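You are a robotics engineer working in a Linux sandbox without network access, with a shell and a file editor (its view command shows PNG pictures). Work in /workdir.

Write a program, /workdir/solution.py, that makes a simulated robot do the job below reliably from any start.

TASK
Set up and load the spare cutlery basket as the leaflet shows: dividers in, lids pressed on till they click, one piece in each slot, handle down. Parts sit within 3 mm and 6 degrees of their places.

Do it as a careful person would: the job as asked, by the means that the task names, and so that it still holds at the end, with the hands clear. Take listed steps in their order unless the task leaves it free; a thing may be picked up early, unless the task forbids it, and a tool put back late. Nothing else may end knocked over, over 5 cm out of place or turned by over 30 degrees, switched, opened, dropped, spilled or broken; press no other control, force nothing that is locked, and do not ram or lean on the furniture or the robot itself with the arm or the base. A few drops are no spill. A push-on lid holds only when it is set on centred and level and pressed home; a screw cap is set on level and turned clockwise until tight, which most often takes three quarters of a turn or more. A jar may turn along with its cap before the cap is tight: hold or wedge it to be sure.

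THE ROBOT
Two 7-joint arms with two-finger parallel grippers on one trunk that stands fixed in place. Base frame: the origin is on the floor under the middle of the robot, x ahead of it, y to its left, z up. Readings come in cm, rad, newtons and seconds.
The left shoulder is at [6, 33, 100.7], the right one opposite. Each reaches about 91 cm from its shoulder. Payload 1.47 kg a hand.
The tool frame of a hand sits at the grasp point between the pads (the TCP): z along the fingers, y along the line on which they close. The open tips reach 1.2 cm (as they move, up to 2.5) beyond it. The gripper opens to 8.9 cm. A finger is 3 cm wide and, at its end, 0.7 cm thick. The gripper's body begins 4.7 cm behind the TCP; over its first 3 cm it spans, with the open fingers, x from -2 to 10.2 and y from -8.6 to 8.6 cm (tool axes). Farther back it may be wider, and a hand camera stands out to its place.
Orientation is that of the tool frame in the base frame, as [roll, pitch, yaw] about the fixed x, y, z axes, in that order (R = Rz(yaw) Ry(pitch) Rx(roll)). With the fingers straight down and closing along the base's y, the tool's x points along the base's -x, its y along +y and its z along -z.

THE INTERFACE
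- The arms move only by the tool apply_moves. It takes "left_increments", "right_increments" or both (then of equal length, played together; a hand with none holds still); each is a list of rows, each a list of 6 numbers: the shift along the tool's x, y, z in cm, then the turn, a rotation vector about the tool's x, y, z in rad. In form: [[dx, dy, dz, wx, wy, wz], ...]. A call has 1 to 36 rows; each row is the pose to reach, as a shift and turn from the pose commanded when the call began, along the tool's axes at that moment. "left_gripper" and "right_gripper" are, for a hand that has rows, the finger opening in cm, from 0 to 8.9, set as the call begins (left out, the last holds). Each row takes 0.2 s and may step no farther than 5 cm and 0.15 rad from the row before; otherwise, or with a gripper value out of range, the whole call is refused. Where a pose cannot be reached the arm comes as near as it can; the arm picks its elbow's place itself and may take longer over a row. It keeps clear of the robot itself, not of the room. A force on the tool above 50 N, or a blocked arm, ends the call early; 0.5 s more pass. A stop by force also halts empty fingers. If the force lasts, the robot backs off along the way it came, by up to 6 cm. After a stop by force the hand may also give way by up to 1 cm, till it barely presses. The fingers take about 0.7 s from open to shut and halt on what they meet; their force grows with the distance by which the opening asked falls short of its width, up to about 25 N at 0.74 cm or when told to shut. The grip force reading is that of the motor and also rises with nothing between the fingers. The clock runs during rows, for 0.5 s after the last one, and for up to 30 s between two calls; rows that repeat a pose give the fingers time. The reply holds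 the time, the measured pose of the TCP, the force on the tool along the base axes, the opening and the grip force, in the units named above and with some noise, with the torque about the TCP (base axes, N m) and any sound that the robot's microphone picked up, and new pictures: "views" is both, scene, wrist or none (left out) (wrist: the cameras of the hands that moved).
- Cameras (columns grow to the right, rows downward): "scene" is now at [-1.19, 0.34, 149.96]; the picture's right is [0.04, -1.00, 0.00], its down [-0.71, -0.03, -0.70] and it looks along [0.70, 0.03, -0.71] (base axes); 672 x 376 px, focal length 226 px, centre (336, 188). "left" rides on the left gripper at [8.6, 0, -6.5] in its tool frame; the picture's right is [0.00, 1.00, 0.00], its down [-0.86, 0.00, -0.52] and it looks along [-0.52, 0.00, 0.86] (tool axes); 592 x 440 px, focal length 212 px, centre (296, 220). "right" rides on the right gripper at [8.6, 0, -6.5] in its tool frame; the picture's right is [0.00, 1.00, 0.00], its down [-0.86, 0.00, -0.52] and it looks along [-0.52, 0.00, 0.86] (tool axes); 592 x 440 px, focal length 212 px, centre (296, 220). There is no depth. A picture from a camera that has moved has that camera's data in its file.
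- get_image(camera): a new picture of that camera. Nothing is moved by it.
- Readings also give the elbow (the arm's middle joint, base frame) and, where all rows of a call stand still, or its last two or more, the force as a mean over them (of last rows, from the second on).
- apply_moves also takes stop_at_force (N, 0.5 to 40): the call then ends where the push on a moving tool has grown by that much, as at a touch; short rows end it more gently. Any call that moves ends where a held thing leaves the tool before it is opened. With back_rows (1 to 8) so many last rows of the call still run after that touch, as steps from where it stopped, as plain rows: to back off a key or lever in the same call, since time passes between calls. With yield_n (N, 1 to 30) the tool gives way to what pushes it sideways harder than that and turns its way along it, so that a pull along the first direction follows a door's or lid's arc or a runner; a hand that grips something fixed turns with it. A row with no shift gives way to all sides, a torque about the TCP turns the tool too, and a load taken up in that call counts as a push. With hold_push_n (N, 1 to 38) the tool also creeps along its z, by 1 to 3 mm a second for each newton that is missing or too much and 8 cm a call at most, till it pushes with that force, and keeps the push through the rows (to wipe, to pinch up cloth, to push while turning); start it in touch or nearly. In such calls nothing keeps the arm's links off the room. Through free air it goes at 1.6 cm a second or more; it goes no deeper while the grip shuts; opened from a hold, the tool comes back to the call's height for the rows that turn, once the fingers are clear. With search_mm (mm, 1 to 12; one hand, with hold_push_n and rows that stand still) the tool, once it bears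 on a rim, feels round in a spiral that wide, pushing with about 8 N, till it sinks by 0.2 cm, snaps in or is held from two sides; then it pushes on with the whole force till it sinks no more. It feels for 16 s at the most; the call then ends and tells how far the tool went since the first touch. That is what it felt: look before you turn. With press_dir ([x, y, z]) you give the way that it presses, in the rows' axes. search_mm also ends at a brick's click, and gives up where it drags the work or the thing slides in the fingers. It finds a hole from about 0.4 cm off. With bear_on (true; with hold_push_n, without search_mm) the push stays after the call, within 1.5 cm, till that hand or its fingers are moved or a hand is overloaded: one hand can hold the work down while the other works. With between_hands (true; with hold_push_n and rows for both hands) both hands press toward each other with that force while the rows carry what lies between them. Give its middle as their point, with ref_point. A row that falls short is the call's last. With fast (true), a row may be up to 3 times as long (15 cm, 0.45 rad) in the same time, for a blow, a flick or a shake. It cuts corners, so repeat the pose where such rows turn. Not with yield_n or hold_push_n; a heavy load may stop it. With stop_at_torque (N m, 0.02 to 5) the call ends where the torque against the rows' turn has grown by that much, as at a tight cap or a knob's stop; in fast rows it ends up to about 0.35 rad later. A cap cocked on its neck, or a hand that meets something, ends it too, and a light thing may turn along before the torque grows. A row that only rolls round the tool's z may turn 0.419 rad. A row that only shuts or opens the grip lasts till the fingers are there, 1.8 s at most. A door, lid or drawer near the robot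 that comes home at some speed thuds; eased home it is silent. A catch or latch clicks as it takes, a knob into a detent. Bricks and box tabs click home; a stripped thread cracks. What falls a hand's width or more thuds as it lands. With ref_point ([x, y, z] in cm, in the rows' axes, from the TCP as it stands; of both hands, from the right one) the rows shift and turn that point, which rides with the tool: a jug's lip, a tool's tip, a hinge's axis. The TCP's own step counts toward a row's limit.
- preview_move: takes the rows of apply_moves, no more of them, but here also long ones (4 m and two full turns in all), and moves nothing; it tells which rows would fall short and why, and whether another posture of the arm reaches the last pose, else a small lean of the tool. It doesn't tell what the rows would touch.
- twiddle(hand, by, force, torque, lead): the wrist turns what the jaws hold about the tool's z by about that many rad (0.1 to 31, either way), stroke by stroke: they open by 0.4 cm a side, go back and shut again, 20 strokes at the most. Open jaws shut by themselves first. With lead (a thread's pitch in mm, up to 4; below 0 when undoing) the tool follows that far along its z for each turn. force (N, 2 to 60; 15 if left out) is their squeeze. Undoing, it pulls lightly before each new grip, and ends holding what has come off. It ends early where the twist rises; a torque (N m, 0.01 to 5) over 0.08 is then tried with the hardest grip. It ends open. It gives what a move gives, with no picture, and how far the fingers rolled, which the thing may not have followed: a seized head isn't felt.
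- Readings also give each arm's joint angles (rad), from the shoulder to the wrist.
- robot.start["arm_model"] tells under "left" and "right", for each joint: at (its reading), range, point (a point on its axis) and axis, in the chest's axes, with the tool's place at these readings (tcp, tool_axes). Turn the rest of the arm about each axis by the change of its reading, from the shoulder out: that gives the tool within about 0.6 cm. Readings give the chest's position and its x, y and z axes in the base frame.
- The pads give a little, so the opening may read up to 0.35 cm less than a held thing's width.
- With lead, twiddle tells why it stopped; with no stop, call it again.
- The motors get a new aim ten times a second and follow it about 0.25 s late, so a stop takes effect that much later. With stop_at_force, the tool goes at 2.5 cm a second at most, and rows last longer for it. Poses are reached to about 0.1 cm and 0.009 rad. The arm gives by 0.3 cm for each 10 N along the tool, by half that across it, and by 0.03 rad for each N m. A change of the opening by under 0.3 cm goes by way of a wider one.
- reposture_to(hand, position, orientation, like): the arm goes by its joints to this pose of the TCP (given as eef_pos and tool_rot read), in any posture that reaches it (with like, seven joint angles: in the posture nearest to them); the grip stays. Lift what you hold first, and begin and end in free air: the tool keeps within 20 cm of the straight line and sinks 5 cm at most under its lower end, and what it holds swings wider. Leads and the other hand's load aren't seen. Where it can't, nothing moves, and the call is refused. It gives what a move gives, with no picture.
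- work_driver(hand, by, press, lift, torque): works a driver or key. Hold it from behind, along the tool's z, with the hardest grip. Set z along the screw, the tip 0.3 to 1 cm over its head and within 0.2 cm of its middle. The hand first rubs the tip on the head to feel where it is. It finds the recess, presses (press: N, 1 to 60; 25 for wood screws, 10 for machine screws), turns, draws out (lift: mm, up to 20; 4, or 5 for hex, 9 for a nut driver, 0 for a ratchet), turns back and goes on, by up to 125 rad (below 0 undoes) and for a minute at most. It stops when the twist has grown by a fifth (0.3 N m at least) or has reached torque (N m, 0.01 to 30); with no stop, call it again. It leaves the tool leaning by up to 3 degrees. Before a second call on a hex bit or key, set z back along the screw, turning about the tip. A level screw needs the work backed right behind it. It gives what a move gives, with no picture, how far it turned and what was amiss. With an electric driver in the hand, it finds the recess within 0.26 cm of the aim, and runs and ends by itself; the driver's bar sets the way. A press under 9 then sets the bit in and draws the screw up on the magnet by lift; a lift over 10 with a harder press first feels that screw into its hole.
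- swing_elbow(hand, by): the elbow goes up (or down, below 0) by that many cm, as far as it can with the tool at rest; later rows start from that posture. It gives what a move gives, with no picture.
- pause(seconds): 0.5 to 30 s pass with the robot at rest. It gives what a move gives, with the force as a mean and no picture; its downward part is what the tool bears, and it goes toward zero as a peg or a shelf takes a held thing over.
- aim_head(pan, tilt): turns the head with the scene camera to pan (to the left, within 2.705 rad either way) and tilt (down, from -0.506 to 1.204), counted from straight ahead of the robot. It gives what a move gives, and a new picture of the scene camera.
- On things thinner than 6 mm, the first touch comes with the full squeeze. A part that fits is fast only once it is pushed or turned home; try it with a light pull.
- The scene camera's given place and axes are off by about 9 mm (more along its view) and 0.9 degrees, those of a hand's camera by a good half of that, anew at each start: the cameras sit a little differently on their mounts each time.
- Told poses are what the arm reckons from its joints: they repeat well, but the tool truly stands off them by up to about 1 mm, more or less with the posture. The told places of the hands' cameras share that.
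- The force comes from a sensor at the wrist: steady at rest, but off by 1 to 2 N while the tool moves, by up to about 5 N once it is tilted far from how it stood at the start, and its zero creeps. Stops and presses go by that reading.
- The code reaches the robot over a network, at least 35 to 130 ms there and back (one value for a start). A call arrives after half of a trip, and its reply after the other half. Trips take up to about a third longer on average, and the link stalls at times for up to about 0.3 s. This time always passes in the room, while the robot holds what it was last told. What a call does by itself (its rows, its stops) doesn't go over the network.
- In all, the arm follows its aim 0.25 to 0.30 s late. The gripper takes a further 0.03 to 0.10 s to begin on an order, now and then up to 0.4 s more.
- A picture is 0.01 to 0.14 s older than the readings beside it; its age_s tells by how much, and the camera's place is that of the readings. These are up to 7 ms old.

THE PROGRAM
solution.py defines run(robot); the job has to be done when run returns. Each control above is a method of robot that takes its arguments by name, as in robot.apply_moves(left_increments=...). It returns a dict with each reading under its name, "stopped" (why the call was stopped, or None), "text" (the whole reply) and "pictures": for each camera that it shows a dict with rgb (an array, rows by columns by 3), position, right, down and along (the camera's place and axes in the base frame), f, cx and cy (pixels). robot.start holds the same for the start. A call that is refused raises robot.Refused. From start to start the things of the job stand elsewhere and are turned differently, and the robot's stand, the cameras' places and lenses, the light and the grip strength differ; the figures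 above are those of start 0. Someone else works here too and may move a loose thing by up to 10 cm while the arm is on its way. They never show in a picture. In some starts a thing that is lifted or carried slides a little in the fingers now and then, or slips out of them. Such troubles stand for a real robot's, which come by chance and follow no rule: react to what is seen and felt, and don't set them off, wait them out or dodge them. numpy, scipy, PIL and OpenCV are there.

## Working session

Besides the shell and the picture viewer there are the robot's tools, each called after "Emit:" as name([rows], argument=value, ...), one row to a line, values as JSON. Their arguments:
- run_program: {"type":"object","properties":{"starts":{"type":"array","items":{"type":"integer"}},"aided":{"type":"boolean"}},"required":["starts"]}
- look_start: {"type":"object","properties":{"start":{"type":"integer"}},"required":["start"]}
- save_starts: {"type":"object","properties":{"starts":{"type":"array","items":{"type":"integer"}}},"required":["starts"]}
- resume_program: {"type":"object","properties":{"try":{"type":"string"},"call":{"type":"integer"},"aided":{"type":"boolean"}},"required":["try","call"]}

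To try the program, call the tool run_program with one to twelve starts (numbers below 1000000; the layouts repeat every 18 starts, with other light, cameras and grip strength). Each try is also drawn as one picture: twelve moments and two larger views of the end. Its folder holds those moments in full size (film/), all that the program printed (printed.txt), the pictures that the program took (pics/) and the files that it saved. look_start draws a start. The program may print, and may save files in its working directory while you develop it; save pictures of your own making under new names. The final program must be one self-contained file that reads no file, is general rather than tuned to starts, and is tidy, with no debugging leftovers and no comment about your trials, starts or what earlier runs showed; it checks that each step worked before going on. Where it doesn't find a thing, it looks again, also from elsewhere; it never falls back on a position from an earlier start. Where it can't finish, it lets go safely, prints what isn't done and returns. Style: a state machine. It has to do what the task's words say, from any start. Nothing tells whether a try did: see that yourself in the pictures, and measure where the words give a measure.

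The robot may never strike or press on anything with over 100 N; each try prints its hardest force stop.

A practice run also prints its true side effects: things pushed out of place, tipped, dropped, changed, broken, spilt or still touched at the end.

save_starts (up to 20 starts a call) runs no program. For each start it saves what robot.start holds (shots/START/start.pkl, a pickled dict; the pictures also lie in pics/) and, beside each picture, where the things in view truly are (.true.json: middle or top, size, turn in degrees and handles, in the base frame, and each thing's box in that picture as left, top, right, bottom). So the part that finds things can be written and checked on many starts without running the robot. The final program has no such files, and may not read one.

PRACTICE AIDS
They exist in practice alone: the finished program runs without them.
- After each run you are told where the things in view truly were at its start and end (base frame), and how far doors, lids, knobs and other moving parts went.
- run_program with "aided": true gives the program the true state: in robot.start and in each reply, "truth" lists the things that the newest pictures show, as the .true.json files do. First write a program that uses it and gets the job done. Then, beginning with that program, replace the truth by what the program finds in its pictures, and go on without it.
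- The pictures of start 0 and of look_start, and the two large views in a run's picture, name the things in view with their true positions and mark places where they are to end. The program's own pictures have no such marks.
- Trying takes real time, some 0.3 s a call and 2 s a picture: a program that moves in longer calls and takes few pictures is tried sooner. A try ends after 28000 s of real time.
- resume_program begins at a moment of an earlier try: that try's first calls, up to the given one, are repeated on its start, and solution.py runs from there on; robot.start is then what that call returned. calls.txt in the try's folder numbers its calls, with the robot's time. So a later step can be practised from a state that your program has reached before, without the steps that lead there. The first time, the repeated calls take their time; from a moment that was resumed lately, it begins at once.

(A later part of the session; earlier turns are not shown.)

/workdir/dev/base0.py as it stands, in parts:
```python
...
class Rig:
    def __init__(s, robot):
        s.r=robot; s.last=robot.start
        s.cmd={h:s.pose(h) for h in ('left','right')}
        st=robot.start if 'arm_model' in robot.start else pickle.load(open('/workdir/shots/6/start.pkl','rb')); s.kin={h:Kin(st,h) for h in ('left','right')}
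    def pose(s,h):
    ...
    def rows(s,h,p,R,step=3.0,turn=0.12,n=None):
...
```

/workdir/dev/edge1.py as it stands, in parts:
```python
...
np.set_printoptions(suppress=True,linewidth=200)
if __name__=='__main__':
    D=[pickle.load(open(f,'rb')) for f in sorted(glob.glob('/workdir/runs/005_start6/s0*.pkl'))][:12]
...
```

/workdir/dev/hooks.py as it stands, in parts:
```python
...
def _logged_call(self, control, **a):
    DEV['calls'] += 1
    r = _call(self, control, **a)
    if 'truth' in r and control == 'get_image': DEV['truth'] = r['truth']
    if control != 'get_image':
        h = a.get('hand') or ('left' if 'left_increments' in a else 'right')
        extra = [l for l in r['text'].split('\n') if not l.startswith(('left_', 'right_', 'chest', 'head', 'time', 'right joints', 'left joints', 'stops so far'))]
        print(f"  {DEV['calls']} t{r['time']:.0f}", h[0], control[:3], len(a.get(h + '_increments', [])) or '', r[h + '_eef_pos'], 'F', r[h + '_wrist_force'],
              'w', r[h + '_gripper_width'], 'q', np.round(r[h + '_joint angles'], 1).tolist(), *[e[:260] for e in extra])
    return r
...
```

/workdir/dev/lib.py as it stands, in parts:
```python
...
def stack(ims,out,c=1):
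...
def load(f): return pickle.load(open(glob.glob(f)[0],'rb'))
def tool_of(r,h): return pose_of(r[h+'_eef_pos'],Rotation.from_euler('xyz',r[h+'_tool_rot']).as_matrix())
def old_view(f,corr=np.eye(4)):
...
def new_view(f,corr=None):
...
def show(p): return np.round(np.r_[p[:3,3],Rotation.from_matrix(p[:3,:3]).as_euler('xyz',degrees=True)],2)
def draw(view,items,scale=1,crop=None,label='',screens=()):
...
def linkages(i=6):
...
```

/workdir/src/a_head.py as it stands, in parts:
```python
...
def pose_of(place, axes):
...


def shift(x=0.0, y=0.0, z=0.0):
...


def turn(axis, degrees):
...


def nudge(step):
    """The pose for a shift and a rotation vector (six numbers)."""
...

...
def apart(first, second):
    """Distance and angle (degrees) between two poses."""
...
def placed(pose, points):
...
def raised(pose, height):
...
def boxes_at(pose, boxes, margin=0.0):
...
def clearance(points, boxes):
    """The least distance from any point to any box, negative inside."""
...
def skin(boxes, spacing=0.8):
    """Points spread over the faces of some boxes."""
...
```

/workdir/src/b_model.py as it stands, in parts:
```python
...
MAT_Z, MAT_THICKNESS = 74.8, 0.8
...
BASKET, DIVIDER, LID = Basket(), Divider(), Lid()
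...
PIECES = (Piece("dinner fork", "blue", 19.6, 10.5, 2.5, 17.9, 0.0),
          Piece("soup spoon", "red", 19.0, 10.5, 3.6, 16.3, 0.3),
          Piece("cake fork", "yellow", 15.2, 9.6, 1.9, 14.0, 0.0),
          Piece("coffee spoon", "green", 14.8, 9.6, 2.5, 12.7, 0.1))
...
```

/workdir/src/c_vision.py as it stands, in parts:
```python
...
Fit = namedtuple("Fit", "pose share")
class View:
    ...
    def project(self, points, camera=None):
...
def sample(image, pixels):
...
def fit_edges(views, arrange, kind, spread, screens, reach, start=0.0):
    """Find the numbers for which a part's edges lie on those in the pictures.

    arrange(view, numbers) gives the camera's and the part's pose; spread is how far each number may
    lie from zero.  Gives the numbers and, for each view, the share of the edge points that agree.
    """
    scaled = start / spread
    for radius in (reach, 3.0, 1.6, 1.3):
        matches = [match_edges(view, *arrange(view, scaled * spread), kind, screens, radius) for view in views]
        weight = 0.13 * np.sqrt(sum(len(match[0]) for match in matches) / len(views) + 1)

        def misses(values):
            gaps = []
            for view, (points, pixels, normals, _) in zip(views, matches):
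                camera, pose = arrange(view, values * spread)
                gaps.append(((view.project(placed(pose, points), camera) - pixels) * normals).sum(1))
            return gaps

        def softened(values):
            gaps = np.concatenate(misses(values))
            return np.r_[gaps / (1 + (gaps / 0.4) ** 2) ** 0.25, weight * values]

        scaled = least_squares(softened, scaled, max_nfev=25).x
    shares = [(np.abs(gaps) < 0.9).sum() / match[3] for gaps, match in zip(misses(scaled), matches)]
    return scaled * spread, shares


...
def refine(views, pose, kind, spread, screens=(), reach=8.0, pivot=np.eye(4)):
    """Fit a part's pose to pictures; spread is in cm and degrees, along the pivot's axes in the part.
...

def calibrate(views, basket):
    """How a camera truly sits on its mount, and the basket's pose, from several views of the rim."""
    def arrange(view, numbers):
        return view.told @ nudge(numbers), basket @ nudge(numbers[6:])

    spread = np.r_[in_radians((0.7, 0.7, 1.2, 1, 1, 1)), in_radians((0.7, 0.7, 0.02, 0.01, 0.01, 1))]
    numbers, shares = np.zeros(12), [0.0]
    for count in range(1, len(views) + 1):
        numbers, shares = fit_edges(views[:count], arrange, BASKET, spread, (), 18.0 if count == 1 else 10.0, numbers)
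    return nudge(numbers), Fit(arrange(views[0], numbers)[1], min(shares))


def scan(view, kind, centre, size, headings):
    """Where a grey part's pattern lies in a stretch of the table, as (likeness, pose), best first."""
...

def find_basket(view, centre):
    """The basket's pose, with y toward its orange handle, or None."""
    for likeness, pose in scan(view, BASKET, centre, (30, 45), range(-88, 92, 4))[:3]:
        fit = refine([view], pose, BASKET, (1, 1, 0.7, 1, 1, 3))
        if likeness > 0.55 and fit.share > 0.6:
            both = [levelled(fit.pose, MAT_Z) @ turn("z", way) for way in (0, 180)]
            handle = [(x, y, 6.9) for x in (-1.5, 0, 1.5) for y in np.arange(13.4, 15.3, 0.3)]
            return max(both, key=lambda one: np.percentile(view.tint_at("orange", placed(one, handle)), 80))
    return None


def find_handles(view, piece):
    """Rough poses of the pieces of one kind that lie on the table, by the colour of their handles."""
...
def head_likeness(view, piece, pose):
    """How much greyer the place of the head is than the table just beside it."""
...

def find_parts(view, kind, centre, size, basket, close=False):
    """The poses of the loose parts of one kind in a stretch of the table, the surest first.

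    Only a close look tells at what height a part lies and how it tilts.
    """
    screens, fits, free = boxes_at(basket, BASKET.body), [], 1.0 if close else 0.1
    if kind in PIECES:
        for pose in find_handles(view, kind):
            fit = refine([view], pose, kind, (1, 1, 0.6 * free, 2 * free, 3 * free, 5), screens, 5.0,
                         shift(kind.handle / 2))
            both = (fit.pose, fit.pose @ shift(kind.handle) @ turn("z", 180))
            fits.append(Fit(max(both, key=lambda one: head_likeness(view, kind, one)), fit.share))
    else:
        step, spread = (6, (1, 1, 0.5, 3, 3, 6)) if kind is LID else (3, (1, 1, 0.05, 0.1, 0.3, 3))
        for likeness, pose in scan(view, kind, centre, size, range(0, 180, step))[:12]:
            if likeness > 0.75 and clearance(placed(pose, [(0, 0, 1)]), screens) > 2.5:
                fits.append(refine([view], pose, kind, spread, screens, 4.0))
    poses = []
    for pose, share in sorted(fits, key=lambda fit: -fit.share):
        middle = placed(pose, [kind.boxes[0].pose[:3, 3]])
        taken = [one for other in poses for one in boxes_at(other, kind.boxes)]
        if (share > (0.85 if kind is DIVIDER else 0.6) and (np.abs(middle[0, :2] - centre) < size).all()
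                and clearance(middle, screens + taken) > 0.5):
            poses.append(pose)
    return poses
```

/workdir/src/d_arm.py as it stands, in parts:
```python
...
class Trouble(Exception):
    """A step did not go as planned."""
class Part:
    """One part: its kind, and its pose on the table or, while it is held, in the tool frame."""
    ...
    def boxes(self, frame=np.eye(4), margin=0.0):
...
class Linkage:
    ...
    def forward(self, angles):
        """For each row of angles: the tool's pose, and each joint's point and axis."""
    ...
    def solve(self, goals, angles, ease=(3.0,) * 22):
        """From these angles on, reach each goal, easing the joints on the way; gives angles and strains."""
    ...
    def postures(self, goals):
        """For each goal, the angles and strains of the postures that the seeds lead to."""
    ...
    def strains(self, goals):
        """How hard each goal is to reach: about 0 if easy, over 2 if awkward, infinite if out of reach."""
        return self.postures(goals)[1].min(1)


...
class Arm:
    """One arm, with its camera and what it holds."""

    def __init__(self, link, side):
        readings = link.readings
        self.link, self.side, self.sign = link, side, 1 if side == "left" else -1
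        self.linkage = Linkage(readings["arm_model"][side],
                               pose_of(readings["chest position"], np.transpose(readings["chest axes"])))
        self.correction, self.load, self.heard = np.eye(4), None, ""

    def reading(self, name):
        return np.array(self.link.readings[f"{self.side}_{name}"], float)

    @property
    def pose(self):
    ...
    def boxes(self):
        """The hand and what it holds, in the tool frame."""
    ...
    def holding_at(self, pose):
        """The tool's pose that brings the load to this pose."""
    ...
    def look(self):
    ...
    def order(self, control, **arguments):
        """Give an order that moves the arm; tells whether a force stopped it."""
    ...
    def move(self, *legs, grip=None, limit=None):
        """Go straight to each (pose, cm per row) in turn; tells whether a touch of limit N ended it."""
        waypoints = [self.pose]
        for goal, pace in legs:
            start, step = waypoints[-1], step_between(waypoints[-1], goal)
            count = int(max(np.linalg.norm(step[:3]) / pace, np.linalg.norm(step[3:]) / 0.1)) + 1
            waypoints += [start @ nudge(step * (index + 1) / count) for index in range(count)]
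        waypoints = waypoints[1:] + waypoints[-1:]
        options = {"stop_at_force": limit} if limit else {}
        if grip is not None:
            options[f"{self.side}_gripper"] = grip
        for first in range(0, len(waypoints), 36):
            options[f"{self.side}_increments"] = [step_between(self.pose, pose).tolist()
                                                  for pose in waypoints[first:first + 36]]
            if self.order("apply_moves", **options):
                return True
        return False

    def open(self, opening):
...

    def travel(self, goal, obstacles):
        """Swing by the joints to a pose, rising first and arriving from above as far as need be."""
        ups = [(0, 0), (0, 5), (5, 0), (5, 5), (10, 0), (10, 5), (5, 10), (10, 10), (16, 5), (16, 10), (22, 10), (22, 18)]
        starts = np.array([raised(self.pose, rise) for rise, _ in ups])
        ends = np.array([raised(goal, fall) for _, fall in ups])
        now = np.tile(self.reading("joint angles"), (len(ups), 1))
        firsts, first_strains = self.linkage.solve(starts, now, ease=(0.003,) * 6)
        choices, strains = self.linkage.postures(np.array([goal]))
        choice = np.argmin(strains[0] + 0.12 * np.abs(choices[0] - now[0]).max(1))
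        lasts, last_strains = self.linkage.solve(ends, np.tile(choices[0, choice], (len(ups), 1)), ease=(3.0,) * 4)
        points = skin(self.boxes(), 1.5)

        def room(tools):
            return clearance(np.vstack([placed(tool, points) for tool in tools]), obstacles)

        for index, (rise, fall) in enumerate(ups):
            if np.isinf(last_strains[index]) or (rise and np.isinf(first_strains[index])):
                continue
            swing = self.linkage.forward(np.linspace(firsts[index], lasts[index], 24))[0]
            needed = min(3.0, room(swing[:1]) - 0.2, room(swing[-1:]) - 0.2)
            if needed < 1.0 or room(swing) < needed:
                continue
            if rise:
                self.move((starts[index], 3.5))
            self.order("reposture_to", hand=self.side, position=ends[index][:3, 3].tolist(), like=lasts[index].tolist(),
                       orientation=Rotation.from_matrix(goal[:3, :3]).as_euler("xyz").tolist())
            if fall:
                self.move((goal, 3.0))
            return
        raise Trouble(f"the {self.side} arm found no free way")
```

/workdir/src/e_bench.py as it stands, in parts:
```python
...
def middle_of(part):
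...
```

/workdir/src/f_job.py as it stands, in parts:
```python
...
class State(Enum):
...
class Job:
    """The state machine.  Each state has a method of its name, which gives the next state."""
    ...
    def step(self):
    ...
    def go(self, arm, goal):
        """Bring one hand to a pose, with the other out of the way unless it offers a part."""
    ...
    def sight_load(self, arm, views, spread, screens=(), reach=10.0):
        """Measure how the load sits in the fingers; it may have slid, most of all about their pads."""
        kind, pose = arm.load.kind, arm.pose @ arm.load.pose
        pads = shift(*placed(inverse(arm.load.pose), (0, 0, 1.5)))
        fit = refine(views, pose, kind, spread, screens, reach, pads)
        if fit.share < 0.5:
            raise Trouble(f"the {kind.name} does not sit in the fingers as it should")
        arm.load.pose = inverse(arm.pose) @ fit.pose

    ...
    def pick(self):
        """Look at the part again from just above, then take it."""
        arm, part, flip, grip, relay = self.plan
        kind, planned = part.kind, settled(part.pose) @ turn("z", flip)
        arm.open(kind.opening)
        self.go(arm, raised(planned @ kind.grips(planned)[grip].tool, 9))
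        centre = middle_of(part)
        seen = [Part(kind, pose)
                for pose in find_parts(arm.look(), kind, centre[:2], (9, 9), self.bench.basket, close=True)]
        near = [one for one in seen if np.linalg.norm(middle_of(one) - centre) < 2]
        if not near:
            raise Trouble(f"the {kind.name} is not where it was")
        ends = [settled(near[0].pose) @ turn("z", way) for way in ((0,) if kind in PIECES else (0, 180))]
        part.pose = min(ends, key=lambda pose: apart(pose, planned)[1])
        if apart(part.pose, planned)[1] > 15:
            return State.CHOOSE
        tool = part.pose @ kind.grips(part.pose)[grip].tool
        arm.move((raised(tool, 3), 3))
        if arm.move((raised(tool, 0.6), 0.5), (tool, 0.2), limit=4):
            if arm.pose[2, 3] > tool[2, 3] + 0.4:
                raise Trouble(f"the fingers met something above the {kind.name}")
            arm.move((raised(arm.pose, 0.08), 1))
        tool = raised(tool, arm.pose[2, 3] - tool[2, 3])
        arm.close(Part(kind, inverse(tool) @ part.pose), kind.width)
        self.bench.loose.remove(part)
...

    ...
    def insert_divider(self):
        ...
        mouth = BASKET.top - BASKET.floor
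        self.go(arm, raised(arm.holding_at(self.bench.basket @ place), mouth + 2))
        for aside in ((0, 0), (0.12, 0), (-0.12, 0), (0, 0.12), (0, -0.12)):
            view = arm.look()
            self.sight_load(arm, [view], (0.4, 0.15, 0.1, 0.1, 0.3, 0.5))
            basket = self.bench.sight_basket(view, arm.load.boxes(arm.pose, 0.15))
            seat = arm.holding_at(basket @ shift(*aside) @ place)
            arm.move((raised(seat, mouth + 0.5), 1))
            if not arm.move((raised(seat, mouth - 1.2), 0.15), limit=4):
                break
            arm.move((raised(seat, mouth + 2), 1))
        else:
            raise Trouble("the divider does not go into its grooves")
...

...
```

```bash
cd /workdir && cat > dev/fake.py <<'EOF'
"""Kinematic stand-in: no physics, no vision.  python3 dev/fake.py X0 Y0 seed [v]"""
from lib import *
import lib, traceback
G=lib.__dict__
class FakeRobot:
    class Refused(Exception): pass
    def __init__(s,verbose):
        s.start=load('/workdir/shots/6/start.pkl'); s.r={k:v for k,v in s.start.items() if k!='pictures'}; s.L=linkages(); s.v=verbose; s.t=0; s.n=0; s.width=0; s.worst=0
    def setp(s,h,p,q):
        s.r[h+'_eef_pos']=p[:3,3].tolist(); s.r[h+'_tool_rot']=Rotation.from_matrix(p[:3,:3]).as_euler('xyz').tolist(); s.r[h+'_joint angles']=list(q)
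    def reply(s,stopped=None,text=''): s.n+=1; return dict(s.r,text=text,stopped=stopped)
    def apply_moves(s,**a):
        for h in ('left','right'):
            if h+'_increments' in a:
                p0=tool_of(s.r,h); q=np.array([s.r[h+'_joint angles']]); rows=a[h+'_increments']; text=''
                p=p0@nudge(np.array(rows[-1])); q,st=s.L[h].solve(np.array([p]),q,ease=(0.3,)*6)
                if np.isinf(st[0]): text='out of reach'
                else: s.worst=max(s.worst,st[0])
                s.setp(h,p,q[0]); s.t+=.2*len(rows)+.7
                if h+'_gripper' in a:
                    g=a[h+'_gripper']; s.r[h+'_gripper_width']=g if g>0 else s.width
                if s.v: print('   ',h[0],'move',show(p),np.round(q[0],1),np.round(st,1))
        return s.reply(text=text+' heard: snap')
    def reposture_to(s,hand,position,orientation,like):
        s.t+=1+np.abs(np.array(like)-s.r[hand+'_joint angles']).max()*1.6
        p=pose_of(position,Rotation.from_euler('xyz',orientation).as_matrix()); s.setp(hand,p,like)
        if s.v: print('   ',hand[0],'swing',show(p),np.round(like,1))
        return s.reply()
def scene(X0,Y0,seed):
    rng=np.random.default_rng(seed); parts=[Part(DIVIDER,shift(X0,Y0+d,MAT_Z)) for d in (5.2,0,-5.2)]
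    for k,ys in zip(PIECES,((41.5,37.1,32.7),(27.9,22.8,17.7),(-18.3,-22.7,-27.1),(-31.6,-36,-40.4))): parts+=[Part(k,shift(X0+5.5,Y0+y,76.2)) for y in ys]
    for y in (39,18,-16,-37):
        for _ in range(500):
            if abs(y)>30 and rng.random()<.3: p=shift(X0+rng.uniform(0,10),Y0+np.sign(y)*rng.uniform(49,54),MAT_Z-.8)@turn('z',rng.uniform(0,180))
            else: p=shift(X0+rng.uniform(-4.5,0),Y0+y+rng.uniform(-4,5),MAT_Z)@turn('z',rng.uniform(0,180))
            if clearance(skin(boxes_at(p,LID.boxes)),[b for o in parts for b in o.boxes()+boxes_at(o.pose,o.kind.holder)])>1.0: break
        parts.append(Part(LID,p))
    return shift(X0+16.2,Y0-1.95,MAT_Z),parts
class FakeView:
    def tint_at(s,n,p): return np.full(len(p),50.)
def simulate(X0,Y0,seed,verbose=False):
    R=FakeRobot(verbose); job=Job(R); B,parts=scene(X0,Y0,seed)
    Arm.look=lambda s: FakeView()
    G['find_basket']=lambda v,c: B
    G['calibrate']=lambda v,b: (np.eye(4),Fit(b,1))
    G['refine']=lambda views,pose,*a,**k: Fit(pose,1)
    def fp(view,kind,centre,size,*a,**k):
        src=job.bench.loose if job.bench.front is not None else parts
        return [p.pose for p in src if p.kind is kind and (np.abs(middle_of(p)[:2]-centre)<size).all()]
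    G['find_parts']=fp
    close=Arm.__dict__.get('_close') or Arm.close; Arm._close=close
    def cl(s,l,w): R.width=w; close(s,l,w); R.width=0
    Arm.close=cl
    state=State.FIND_BASKET; log=[]; t=time.process_time()
    while state is not State.DONE:
        try:
            if verbose: print(state.name,job.todo[0].label if job.todo else '')
            was=state; state=getattr(job,state.name.lower())()
            if was is State.CHOOSE and state is State.PICK: log.append(job.plan.arm.side[0]+str(job.plan.grip)+('R' if job.plan.relay else ''))
            if len(log)>40: raise Trouble('loop')
        except Trouble as e:
            log.append(f'!! {job.todo[0].label if job.todo else ""} {state.name}: {e}')
            if verbose: traceback.print_exc()
            break
    print((X0,Y0,seed),'t %.0f calls %d cpu %.0f worst %.1f'%(R.t,R.n,time.process_time()-t,R.worst),*log,flush=True); return job
if __name__=='__main__':
    if len(sys.argv)>3: simulate(float(sys.argv[1]),float(sys.argv[2]),int(sys.argv[3]),len(sys.argv)>4)
    else:
        from multiprocessing import Pool
        seed=int(sys.argv[1]) if len(sys.argv)>1 else 0
        def one(a): simulate(*a)
        with Pool(2) as P: P.map(one,[(x,y,seed*100+i) for i,(x,y) in enumerate(((63,-5.5),(63,4.5),(58,-.5),(53,-.5),(53,-5.5),(48,4.5),(48,-10.5),(48,-15.5),(48,-.5),(48,-5.5),(43,-5.5),(43,-.5)))],1)
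EOF
export OMP_NUM_THREADS=1 OPENBLAS_NUM_THREADS=1; time python3 dev/fake.py 53 -0.5 0 v | tail -32
```

```text
    l move [ 64.94  -5.45  90.87 180.   -30.     0.  ] [ 0.8  0.6 -0.2  1.6 -0.4  0.6  0.9] [0.]
CHOOSE lid 4
PICK lid 4
    r move [ 34.93 -44.26 105.3  180.   -15.    40.  ] [-0.4 -0.7 -0.1  2.4  0.2  1.3 -1.2] [0.]
    l swing [ 34.93  44.26 105.3  180.   -15.   -40.  ] [-0.4 -0.7 -0.1  2.4  0.2  1.3 -1.2]
    r swing [  52.7   -31.68   87.4  -180.    -20.   -103.92] [ 0.2  0.2 -0.1  2.1 -0.4  1.   2.2]
    r move [  52.7   -31.68   81.4   180.    -20.   -103.92] [ 0.2  0.3 -0.1  2.1 -0.4  0.9  2.2] [0.1]
    r move [  52.7   -31.68   78.4   180.    -20.   -103.92] [ 0.2  0.4 -0.1  2.1 -0.4  0.8  2.3] [0.1]
    r move [  52.7   -31.68   78.4   180.    -20.   -103.92] [ 0.2  0.4 -0.1  2.1 -0.4  0.8  2.3] [0.1]
    r move [  52.7   -31.68   84.4   180.    -20.   -103.92] [ 0.2  0.3 -0.1  2.1 -0.4  1.   2.2] [0.1]
SET_LID lid 4
    r swing [ 61.86 -11.45  94.3  180.   -20.     0.  ] [ 0.4  0.2 -0.   1.9 -0.2  0.7  0.5]
    r move [ 61.86 -11.45  89.3  180.   -20.     0.  ] [ 0.4  0.3 -0.1  2.  -0.2  0.5  0.6] [0.]
    r move [ 61.86 -11.45  87.4  180.   -20.     0.  ] [ 0.4  0.3 -0.1  2.  -0.2  0.5  0.6] [0.]
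    r move [ 61.86 -11.45  86.   180.   -20.     0.  ] [ 0.5  0.4 -0.1  2.  -0.2  0.5  0.6] [0.]
    r move [ 61.86 -11.45  86.   180.   -20.     0.  ] [ 0.5  0.4 -0.1  2.  -0.2  0.5  0.6] [0.]
    r move [ 61.86 -11.45  93.3  180.   -20.     0.  ] [ 0.4  0.3 -0.   1.9 -0.2  0.6  0.5] [0.]
PRESS_LID lid 4
    r move [ 69.77 -11.45  90.32 180.   -20.     0.  ] [ 0.4  0.5 -0.1  1.6 -0.2  0.7  0.5] [0.]
    r move [ 69.77 -11.45  87.22 180.   -20.     0.  ] [ 0.4  0.6 -0.1  1.6 -0.2  0.6  0.5] [0.]
    r move [ 69.77 -11.45  84.82 180.   -20.     0.  ] [ 0.4  0.6 -0.1  1.7 -0.2  0.5  0.5] [0.]
    r move [ 65.07 -11.45  91.61 180.   -20.     0.  ] [ 0.4  0.4 -0.1  1.8 -0.2  0.6  0.5] [0.]
CHOOSE dinner fork 1
PICK dinner fork 1
    r swing [ 34.93 -44.26 105.3  180.   -15.    40.  ] [-0.4 -0.7 -0.1  2.4  0.2  1.3 -1.2]
    l swing [ 61.15  41.    87.12 180.   -28.     0.  ] [-0.2  0.2  0.1  2.3  0.3  0.2 -0.4]
    l move [ 61.15  41.    81.12 180.   -28.     0.  ] [-0.3  0.4  0.2  2.3  0.3  0.  -0.5] [0.]
    l move [ 61.15  41.    78.12 180.   -28.     0.  ] [-0.3  0.4  0.2  2.3  0.3 -0.1 -0.5] [0.]
    l move [ 61.15  41.    78.12 180.   -28.     0.  ] [-0.3  0.4  0.2  2.3  0.3 -0.1 -0.4] [0.]
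    l move [ 61.15  41.    84.12 180.   -28.     0.  ] [-0.3  0.3  0.2  2.3  0.3  0.1 -0.4] [0.]
HAND_OVER dinner fork 1
(53.0, -0.5, 0) t 320 calls 132 cpu 15 worst 0.5 l0 r0 r0 l0 r0 l0 r0 l0 !! dinner fork 1 HAND_OVER: the left arm found no free wayTraceback (most recent call last):
  File "/workdir/dev/fake.py", line 58, in simulate
    was=state; state=getattr(job,state.name.lower())()
                     ~~~~~~~~~~~~~~~~~~~~~~~~~~~~~~~^^
  File "/workdir/src/f_job.py", line 336, in hand_over
    self.go(giver, giver.holding_at(offer))
    ~~~~~~~^^^^^^^^^^^^^^^^^^^^^^^^^^^^^^^^
  File "/workdir/src/f_job.py", line 61, in go
    arm.travel(goal, [TABLE] + self.bench.obstacles() + boxes_at(other.pose, other.boxes()))
    ~~~~~~~~~~^^^^^^^^^^^^^^^^^^^^^^^^^^^^^^^^^^^^^^^^^^^^^^^^^^^^^^^^^^^^^^^^^^^^^^^^^^^^^^
  File "/workdir/src/d_arm.py", line 192, in travel
    raise Trouble(f"the {self.side} arm found no free way")
lib.Trouble: the left arm found no free way

real	0m15.780s
user	0m15.516s
sys	0m0.131s
```

```bash
cd /workdir && export OMP_NUM_THREADS=1 OPENBLAS_NUM_THREADS=1; cat > tmp/dbg.py <<'EOF'
import sys; sys.path.insert(0,'/workdir/dev')
from fake import *
import fake
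tr=Arm.travel
def t2(self,goal,obs):
    try: tr(self,goal,obs)
    except Trouble:
        tb=sys.exc_info()[2].tb_next; L=tb.tb_frame.f_locals
        print('goal',show(goal),'load',self.load and show(goal@self.load.pose),'now',L['now'][0]); 
        for i,u in enumerate(L['ups']):
            sw=self.linkage.forward(np.linspace(L['firsts'][i],L['lasts'][i],24))[0]
            print(u,np.round([L['first_strains'][i],L['last_strains'][i]],1),np.round(L['lasts'][i],1),np.round([L['room'](sw[k:k+1]) for k in list(range(0,24,2))+[23]],1))
        raise
Arm.travel=t2
simulate(*[float(x) for x in sys.argv[1:3]],int(sys.argv[3]))
EOF
python3 tmp/dbg.py 53 -0.5 0
```

```text
goal [ 53.    -6.15  83.72 180.   -28.   -90.  ] load [ 53.   -3.5  81.8   0.    0.  -90. ] now [-0.289  0.277  0.165  2.306  0.269  0.08  -0.404]
(0, 0) [0.  0.1] [ 0.4  0.5  0.2  1.9  0.6  0.6 -1.4] [ 5.1  1.6  0.4  0.6  1.4 -0.4 -2.9 -2.9 -2.8 -2.5  1.7  3.1  4.1]
(0, 5) [0.  0.1] [ 0.4  0.4  0.2  1.9  0.5  0.7 -1.4] [ 5.1  1.6  0.2  0.4  1.2 -0.2 -0.5 -0.4 -0.6 -0.5  1.9  6.4  7.6]
(5, 0) [0.  0.1] [ 0.4  0.5  0.2  1.9  0.6  0.6 -1.4] [ 7.4  1.6  0.4  0.6  1.5  0.3 -0.3 -0.7 -1.  -1.3  1.8  3.3  4.1]
(5, 5) [0.  0.1] [ 0.4  0.4  0.2  1.9  0.5  0.7 -1.4] [7.4 1.6 0.3 0.6 1.4 1.6 0.  0.7 0.6 0.4 2.2 6.5 7.6]
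(10, 0) [0.  0.1] [ 0.4  0.5  0.2  1.9  0.6  0.6 -1.4] [ 7.4  1.5  0.3  0.6  1.5  1.6  0.3  0.1 -0.5 -0.6  1.9  3.4  4.1]
(10, 5) [0.  0.1] [ 0.4  0.4  0.2  1.9  0.5  0.7 -1.4] [7.4 1.5 0.4 0.6 1.5 3.  2.7 2.9 2.3 1.6 2.6 6.6 7.6]
(5, 10) [0. 0.] [ 0.4  0.3  0.2  1.8  0.5  0.8 -1.3] [ 7.4  1.6  0.2  0.4  1.2  2.5  2.5  3.5  3.9  4.2  5.4  8.7 10. ]
(10, 10) [0. 0.] [ 0.4  0.3  0.2  1.8  0.5  0.8 -1.3] [ 7.4  1.6  0.3  0.6  1.4  2.8  4.8  5.6  5.6  5.5  6.2  8.9 10. ]
(16, 5) [0.  0.1] [ 0.4  0.4  0.2  1.9  0.5  0.7 -1.4] [7.4 1.4 0.3 0.6 1.5 3.  5.1 5.4 4.2 3.1 3.3 6.7 7.6]
(16, 10) [0. 0.] [ 0.4  0.3  0.2  1.8  0.5  0.8 -1.3] [ 7.4  1.5  0.4  0.6  1.5  3.   5.   7.7  7.6  6.9  7.1  9.2 10. ]
(22, 10) [0. 0.] [ 0.4  0.3  0.2  1.8  0.5  0.8 -1.3] [ 7.6  1.5  0.3  0.6  1.5  3.   5.1  7.7  9.6  8.4  8.   9.4 10. ]
(22, 18) [0. 0.] [ 0.5  0.3  0.1  1.7  0.5  1.  -1.2] [ 7.6  1.9  0.7  0.7  1.5  3.   5.   7.6 10.8 14.4 14.7 15.7 16.1]
(53.0, -0.5, 0) t 320 calls 132 cpu 14 worst 0.5 l0 r0 r0 l0 r0 l0 r0 l0 !! dinner fork 1 HAND_OVER: the left arm found no free way
```

```bash
cd /workdir && python3 - <<'EOF'
import sys; sys.path.insert(0,'dev')
from lib import *
ims=[]
for i in (0,1,2,6,7,8,9,12,17):
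    im=Image.fromarray(np.uint8(load(f'shots/{i}/start.pkl')['pictures']['scene']['rgb'])).crop((200,70,480,280)).resize((560,420),Image.BICUBIC); ImageDraw.Draw(im).text((3,3),str(i),fill=(255,0,0)); ims.append(im)
stack(ims,'tmp/a.png',3)
EOF
```

```text
(no output)
```

View /workdir/tmp/a.png

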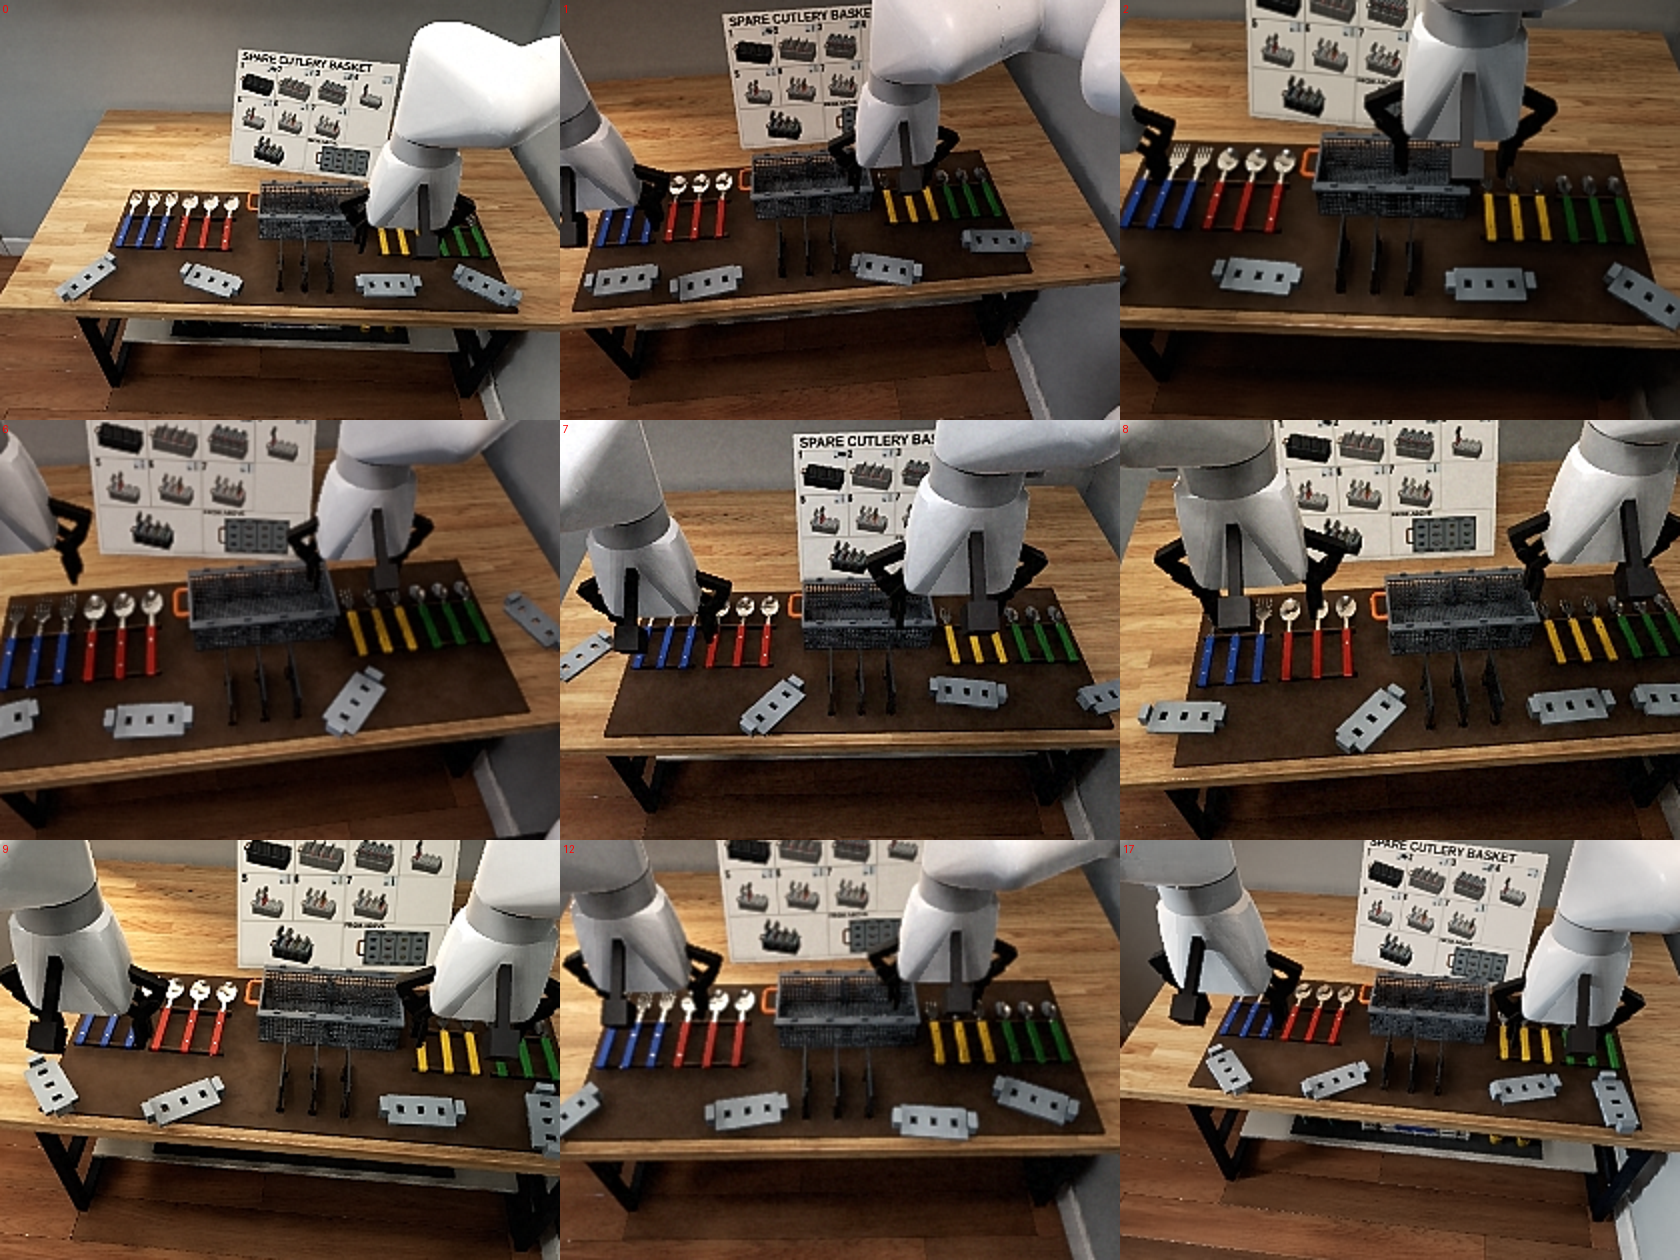

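```bash
cd /workdir && export OMP_NUM_THREADS=1 OPENBLAS_NUM_THREADS=1; python3 - <<'EOF'
p='src/d_arm.py'; s=open(p).read()
old=s[s.index('    def travel('):]
new='''    def travel(self, goal, obstacles):
        """Swing by the joints to a pose, with straight moves before and after as far as need be."""
        starts = np.array([shift(-back, 0, rise) @ self.pose for rise, _, back in self.DETOURS])
        ends = np.array([shift(-back / 2, 0, fall) @ goal for _, fall, back in self.DETOURS])
        now = np.tile(self.reading("joint angles"), (len(starts), 1))
        firsts, first_strains = self.linkage.solve(starts, now, ease=(0.003,) * 6)
        choices, strains = self.linkage.postures(np.array([goal]))
        choice = np.argmin(strains[0] + 0.12 * np.abs(choices[0] - now[0]).max(1))
        lasts, last_strains = self.linkage.solve(ends, np.tile(choices[0, choice], (len(ends), 1)), ease=(3.0,) * 4)
        points = skin(self.boxes(), 1.5)

        def room(tools):
            return clearance(np.vstack([placed(tool, points) for tool in tools]), obstacles)

        for index, (rise, fall, back) in enumerate(self.DETOURS):
            if np.isinf(last_strains[index]) or (rise and np.isinf(first_strains[index])):
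                continue
            swing = self.linkage.forward(np.linspace(firsts[index], lasts[index], 24))[0]
            needed = min(3.0, room(swing[:1]) - 0.2, room(swing[-1:]) - 0.2)
            if needed < 1.0 or room(swing) < needed:
                continue
            if rise:
                self.move((raised(self.pose, rise - back / 2), 3.5), (starts[index], 3.5))
            self.order("reposture_to", hand=self.side, position=ends[index][:3, 3].tolist(), like=lasts[index].tolist(),
                       orientation=Rotation.from_matrix(goal[:3, :3]).as_euler("xyz").tolist())
            if fall:
                self.move((raised(goal, fall - back / 4), 3.0), (goal, 3.0))
            return
        raise Trouble(f"the {self.side} arm found no free way")


'''
s=s.replace(old,new)
s=s.replace('''    """One arm, with its camera and what it holds."""
''','''    """One arm, with its camera and what it holds."""

    # How far to rise before a swing, to sink after it, and to draw back toward the robot for it.
    DETOURS = ((0, 0, 0), (0, 5, 0), (5, 0, 0), (5, 5, 0), (10, 0, 0), (10, 5, 0), (5, 10, 0), (10, 10, 0), (10, 5, 6),
               (10, 10, 6), (16, 5, 0), (16, 10, 0), (16, 10, 10), (22, 10, 0), (22, 18, 0), (22, 18, 10))
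''')
s=s.replace('''            count = int(max(np.linalg.norm(step[:3]) / pace, np.linalg.norm(step[3:]) / 0.1)) + 1
''','''            count = int(np.ceil(max(np.linalg.norm(step[:3]) / pace, np.linalg.norm(step[3:]) / 0.1) - 1e-3))
''')
open(p,'w').write(s)
EOF
time python3 dev/fake.py 0
```

```text
The basket is set up and loaded.
(63, 4.5, 1) t 992 calls 459 cpu 76 worst 1.5 l1 l1 r1 l0 l0 r0 r0 l0R r0 l0R r0 l0 l0 l0 l0 r0 r0 r0 r0 r0 r0
The basket is set up and loaded.
(63, -5.5, 0) t 1013 calls 471 cpu 77 worst 1.3 r1 r1 r1 l0 l1 r0 r0 l0 l0 l0 l0 l0 l0 r0R l0 r0 r0 r0R l0 r0R l0 r0R l0
(58, -0.5, 2) t 816 calls 376 cpu 59 worst 0.6 l0 r0 r0 l0 r0 l0 r0 l0 l0 l0 l0 l0 l0 r0 r0 r0 r0 !! coffee spoon 1 INSERT_PIECE: the left arm fell short
The basket is set up and loaded.
(53, -0.5, 3) t 944 calls 437 cpu 75 worst 0.3 l0 r0 r0 l0 r0 l0 r0 l0 l0 l0 l0 l0 l0 r0 r0 r0 r0 r0 r0
The basket is set up and loaded.
(53, -5.5, 4) t 928 calls 433 cpu 74 worst 1.9 r0 r0 r0 l0 r0 l0 r0 l0 l0 l0 l0 r0 r0 r0 r0 r0 r0 r0 r0
The basket is set up and loaded.
(48, 4.5, 5) t 942 calls 439 cpu 69 worst 0.2 l0 l0 r0 l0 r0 l0 l0 l0 l0 l0 l0 l0 l0 l0 l0 r0 r0 r0 r0
(48, -15.5, 7) t 348 calls 155 cpu 23 worst 0.9 r0 r0 r0 r0 r0 r0 r0 l0 r0 !! dinner fork 2 HAND_OVER: the right arm found no free way
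(48, -10.5, 6) t 799 calls 373 cpu 53 worst 0.3 r0 r0 r0 r0 r0 l0 r2 l0 l0 l0 r0 r0 r0 r0 r0 r0 r0 !! coffee spoon 1 INSERT_PIECE: the left arm fell short
The basket is set up and loaded.
(48, -0.5, 8) t 926 calls 436 cpu 69 worst 0.2 l0 r0 r0 r0 r0 l0 l0 l0 l0 l0 l0 l0 r0 r0 r0 r0 r0 r0 r0
The basket is set up and loaded.
(48, -5.5, 9) t 937 calls 434 cpu 59 worst 0.2 r0 r0 r0 l0 r0 l0 r0 l0 l0 l0 l0 r0 r0 r0 r0 r0 r0 r0 r0
The basket is set up and loaded.
(43, -5.5, 10) t 974 calls 446 cpu 52 worst 0.7 r0 r0 r0 r0 r0 l0 r0 l0 l0 l0 r0 r0 r0 r0 r0 r0 r0 r0 r0
The basket is set up and loaded.
(43, -0.5, 11) t 954 calls 438 cpu 70 worst 0.5 l0 r0 r0 l0 r0 l0 r0 l0 l0 l0 l0 l0 r0 l0 r0 r0 r0 r0 r0
real	6m36.327s
user	12m37.390s
sys	0m1.484s
```

```bash
cd /workdir && export OMP_NUM_THREADS=1 OPENBLAS_NUM_THREADS=1; python3 - <<'EOF'
p='src/c_vision.py'; s=open(p).read()
old=s[s.index('def find_parts('):]
new='''def is_grey(view, kind, pose):
    """Whether the top face of a divider or lid at this pose looks grey."""
    face = placed(pose, [(x, 0, kind.top) for x in (-4.5, -2.2, -1.2, 1.2, 2.2, 4.5)])
    red, _, blue = np.median(sample(view.rgb, view.project(face)[None])[0], axis=0)
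    return 0.85 * red < blue < 1.45 * red + 10


def find_parts(view, kind, centre, size, basket, expected=None):
    """The poses of the loose parts of one kind in a stretch of the table, the surest first.

    Only a close look, at a part that is expected there, tells its height and how it tilts.
    """
    screens, fits, free = boxes_at(basket, BASKET.body), [], 0.1 if expected is None else 1.0
    if kind in PIECES:
        for pose in find_handles(view, kind):
            fit = refine([view], pose, kind, (1, 1, 0.6 * free, 2 * free, 3 * free, 5), screens, 5.0,
                         shift(kind.handle / 2))
            both = (fit.pose, fit.pose @ shift(kind.handle) @ turn("z", 180))
            fits.append(Fit(max(both, key=lambda one: head_likeness(view, kind, one)), fit.share))
    else:
        step, spread = (6, (1, 1, 0.5, 3, 3, 6)) if kind is LID else (3, (1, 1, 0.05, 0.1, 0.3, 3))
        for likeness, pose in scan(view, kind, centre, size, range(0, 180, step))[:12]:
            likely = likeness > (0.75 if expected is None or apart(pose, expected)[0] > 1 else 0.4)
            if likely and clearance(placed(pose, [(0, 0, 1)]), screens) > 2.5 and is_grey(view, kind, pose):
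                fits.append(refine([view], pose, kind, spread, screens, 4.0))
    poses, least = [], 0.85 if kind is DIVIDER and expected is None else 0.6
    for pose, share in sorted(fits, key=lambda fit: -fit.share):
        middle = placed(pose, [kind.boxes[0].pose[:3, 3]])
        taken = [one for other in poses for one in boxes_at(other, kind.boxes)]
        if share > least and (np.abs(middle[0, :2] - centre) < size).all() and clearance(middle, screens + taken) > 0.5:
            poses.append(pose)
    return poses

'''
s=s.replace(old,new); open(p,'w').write(s)
p='src/f_job.py'; s=open(p).read()
s=s.replace("self.bench.basket, close=True)]","self.bench.basket, planned)]")
s=s.replace("""        self.go(arm, raised(arm.holding_at(self.bench.basket @ place), mouth + 2))
        for aside in ((0, 0), (0.12, 0), (-0.12, 0), (0, 0.12), (0, -0.12)):
            view = arm.look()
""","""        hover = raised(arm.holding_at(self.bench.basket @ place @ shift(3.5)), mouth + 2)
        self.go(arm, hover)
        for aside in ((0, 0), (0.12, 0), (-0.12, 0), (0, 0.12), (0, -0.12)):
            view = arm.look()
""")
s=s.replace("""            arm.move((raised(seat, mouth + 0.5), 1))
            if not arm.move((raised(seat, mouth - 1.2), 0.15), limit=4):
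                break
            arm.move((raised(seat, mouth + 2), 1))
""","""            arm.move((raised(seat, mouth + 2), 1.5), (raised(seat, mouth + 0.5), 1))
            if not arm.move((raised(seat, mouth - 1.2), 0.15), limit=4):
                break
            arm.move((raised(seat, mouth + 2), 1), (hover, 1.5))
""")
s=s.replace("""        if fit.share < 0.5:
            raise Trouble(f"the {kind.name} does not sit""","""        if fit.share < 0.35:
            raise Trouble(f"the {kind.name} does not sit""")
open(p,'w').write(s)
EOF
cat > tmp/t.py <<'EOF'
import sys; sys.path.insert(0,'/workdir/dev')
from lib import *
for f,e in (('runs/010_start0/v0030*',shift(62.78,-.22,74.8)),('runs/010_start8/v0032*',shift(48.1,-10.2,74.8))):
    v=new_view(f); print([(round(l,2),show(p)[:2]) for l,p in scan(v,DIVIDER,e[:2,3],(9,9),range(0,180,3))]); print([show(p) for p in find_parts(v,DIVIDER,e[:2,3],(9,9),v.d['basket'],e)])
for f in sorted(glob.glob('runs/010_start0/v*search_l*')+glob.glob('runs/010_start6/v*search_l*')):
    v=new_view(f); k=PIECES[0]; B=v.d['basket']; print(f)
    print([show(p) for p in find_parts(v,DIVIDER,placed(B,(-8,33,0))[:2],(24,26),B)])
    for p in find_handles(v,k):
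        fit=refine([v],p,k,(1,1,.06,.2,.3,5),boxes_at(B,BASKET.body),5.0,shift(k.handle/2)); print(show(p),show(fit.pose),fit.share)
EOF
python3 tmp/t.py
```

```text
[(np.float64(0.89), array([62.93, -5.32])), (np.float64(0.84), array([71.33, -1.72])), (np.float64(0.74), array([64.28, -0.37])), (np.float64(0.59), array([71.18, -5.92])), (np.float64(0.43), array([61.88,  8.48]))]
[array([62.91, -5.51, 74.8 ,  0.  ,  0.  ,  0.17])]
[(np.float64(0.89), array([ 47.95, -15.3 ])), (np.float64(0.83), array([ 47.95, -10.35])), (np.float64(0.54), array([47.8, -2.1])), (np.float64(0.53), array([45.7 , -4.05])), (np.float64(0.46), array([ 43.6 , -12.45]))]
[array([ 47.87, -15.47,  74.8 ,   0.  ,   0.  ,   0.09]), array([ 47.88, -10.27,  74.77,  -0.  ,  -0.09,   0.28])]
runs/010_start0/v0022_search_l.pkl
[]
[ 78.94  36.02  76.2    0.     0.   179.9 ] [  78.79   36.07   76.19   -0.     -0.04 -179.65] 0.4880952380952381
[ 78.84  31.69  76.2    0.     0.   179.97] [  78.8    31.67   76.19   -0.01   -0.01 -179.98] 0.6428571428571429
[ 78.8   27.26  76.2    0.     0.   179.98] [ 78.81  27.24  76.19  -0.01  -0.01 179.99] 0.8928571428571429
runs/010_start6/v0024_search_l.pkl
[array([42.93, -0.33, 74.79, -0.  ,  0.03, -0.36])]
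[  59.05   36.07   76.2     0.      0.   -179.19] [  58.95   35.99   76.19   -0.     -0.05 -179.25] 0.6190476190476191
[  59.04   31.58   76.2     0.      0.   -179.83] [  58.96   31.62   76.19   -0.01   -0.01 -179.18] 0.6071428571428571
[ 59.04  27.19  76.2    0.     0.   179.89] [  58.98   27.17   76.19   -0.01   -0.01 -179.43] 0.8214285714285714
```

```bash
cd /workdir && export OMP_NUM_THREADS=1 OPENBLAS_NUM_THREADS=1; cat > tmp/t.py <<'EOF'
import sys; sys.path.insert(0,'/workdir/dev')
from lib import *
ims=[]
for f,crop in ((glob.glob('runs/010_start0/v*search_l*')[0],(200,60,320,170)),(glob.glob('runs/010_start1/v0165*')[0],(240,70,480,290))):
    v=new_view(f); k=PIECES[0]; B=v.d['basket']; it=[]
    for p in find_handles(v,k):
        fit=refine([v],p,k,(1,1,.06,.2,.3,5),boxes_at(B,BASKET.body),5.0,shift(k.handle/2)); print(show(p),show(fit.pose),fit.share); it.append((fit.pose,k))
    ims.append(draw(v,it,8 if crop[0]==200 else 4,crop))
stack(ims,'tmp/a.png',2)
EOF
python3 tmp/t.py
```

```text
[ 78.94  36.02  76.2    0.     0.   179.9 ] [  78.79   36.07   76.19   -0.     -0.04 -179.65] 0.4880952380952381
[ 78.84  31.69  76.2    0.     0.   179.97] [  78.8    31.67   76.19   -0.01   -0.01 -179.98] 0.6428571428571429
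[ 78.8   27.26  76.2    0.     0.   179.98] [ 78.81  27.24  76.19  -0.01  -0.01 179.99] 0.8928571428571429
[ 68.95  41.15  76.2    0.     0.   179.57] [ 69.02  41.2   76.2    0.     0.   179.77] 0.9242424242424242
[  69.43   36.84   76.2     0.      0.   -178.92] [ 68.97  36.74  76.19   0.    -0.01 178.45] 0.6226415094339622
[ 68.93  32.33  76.2    0.     0.   179.67] [ 68.94  32.35  76.22   0.    -0.02 179.51] 0.6666666666666666
```

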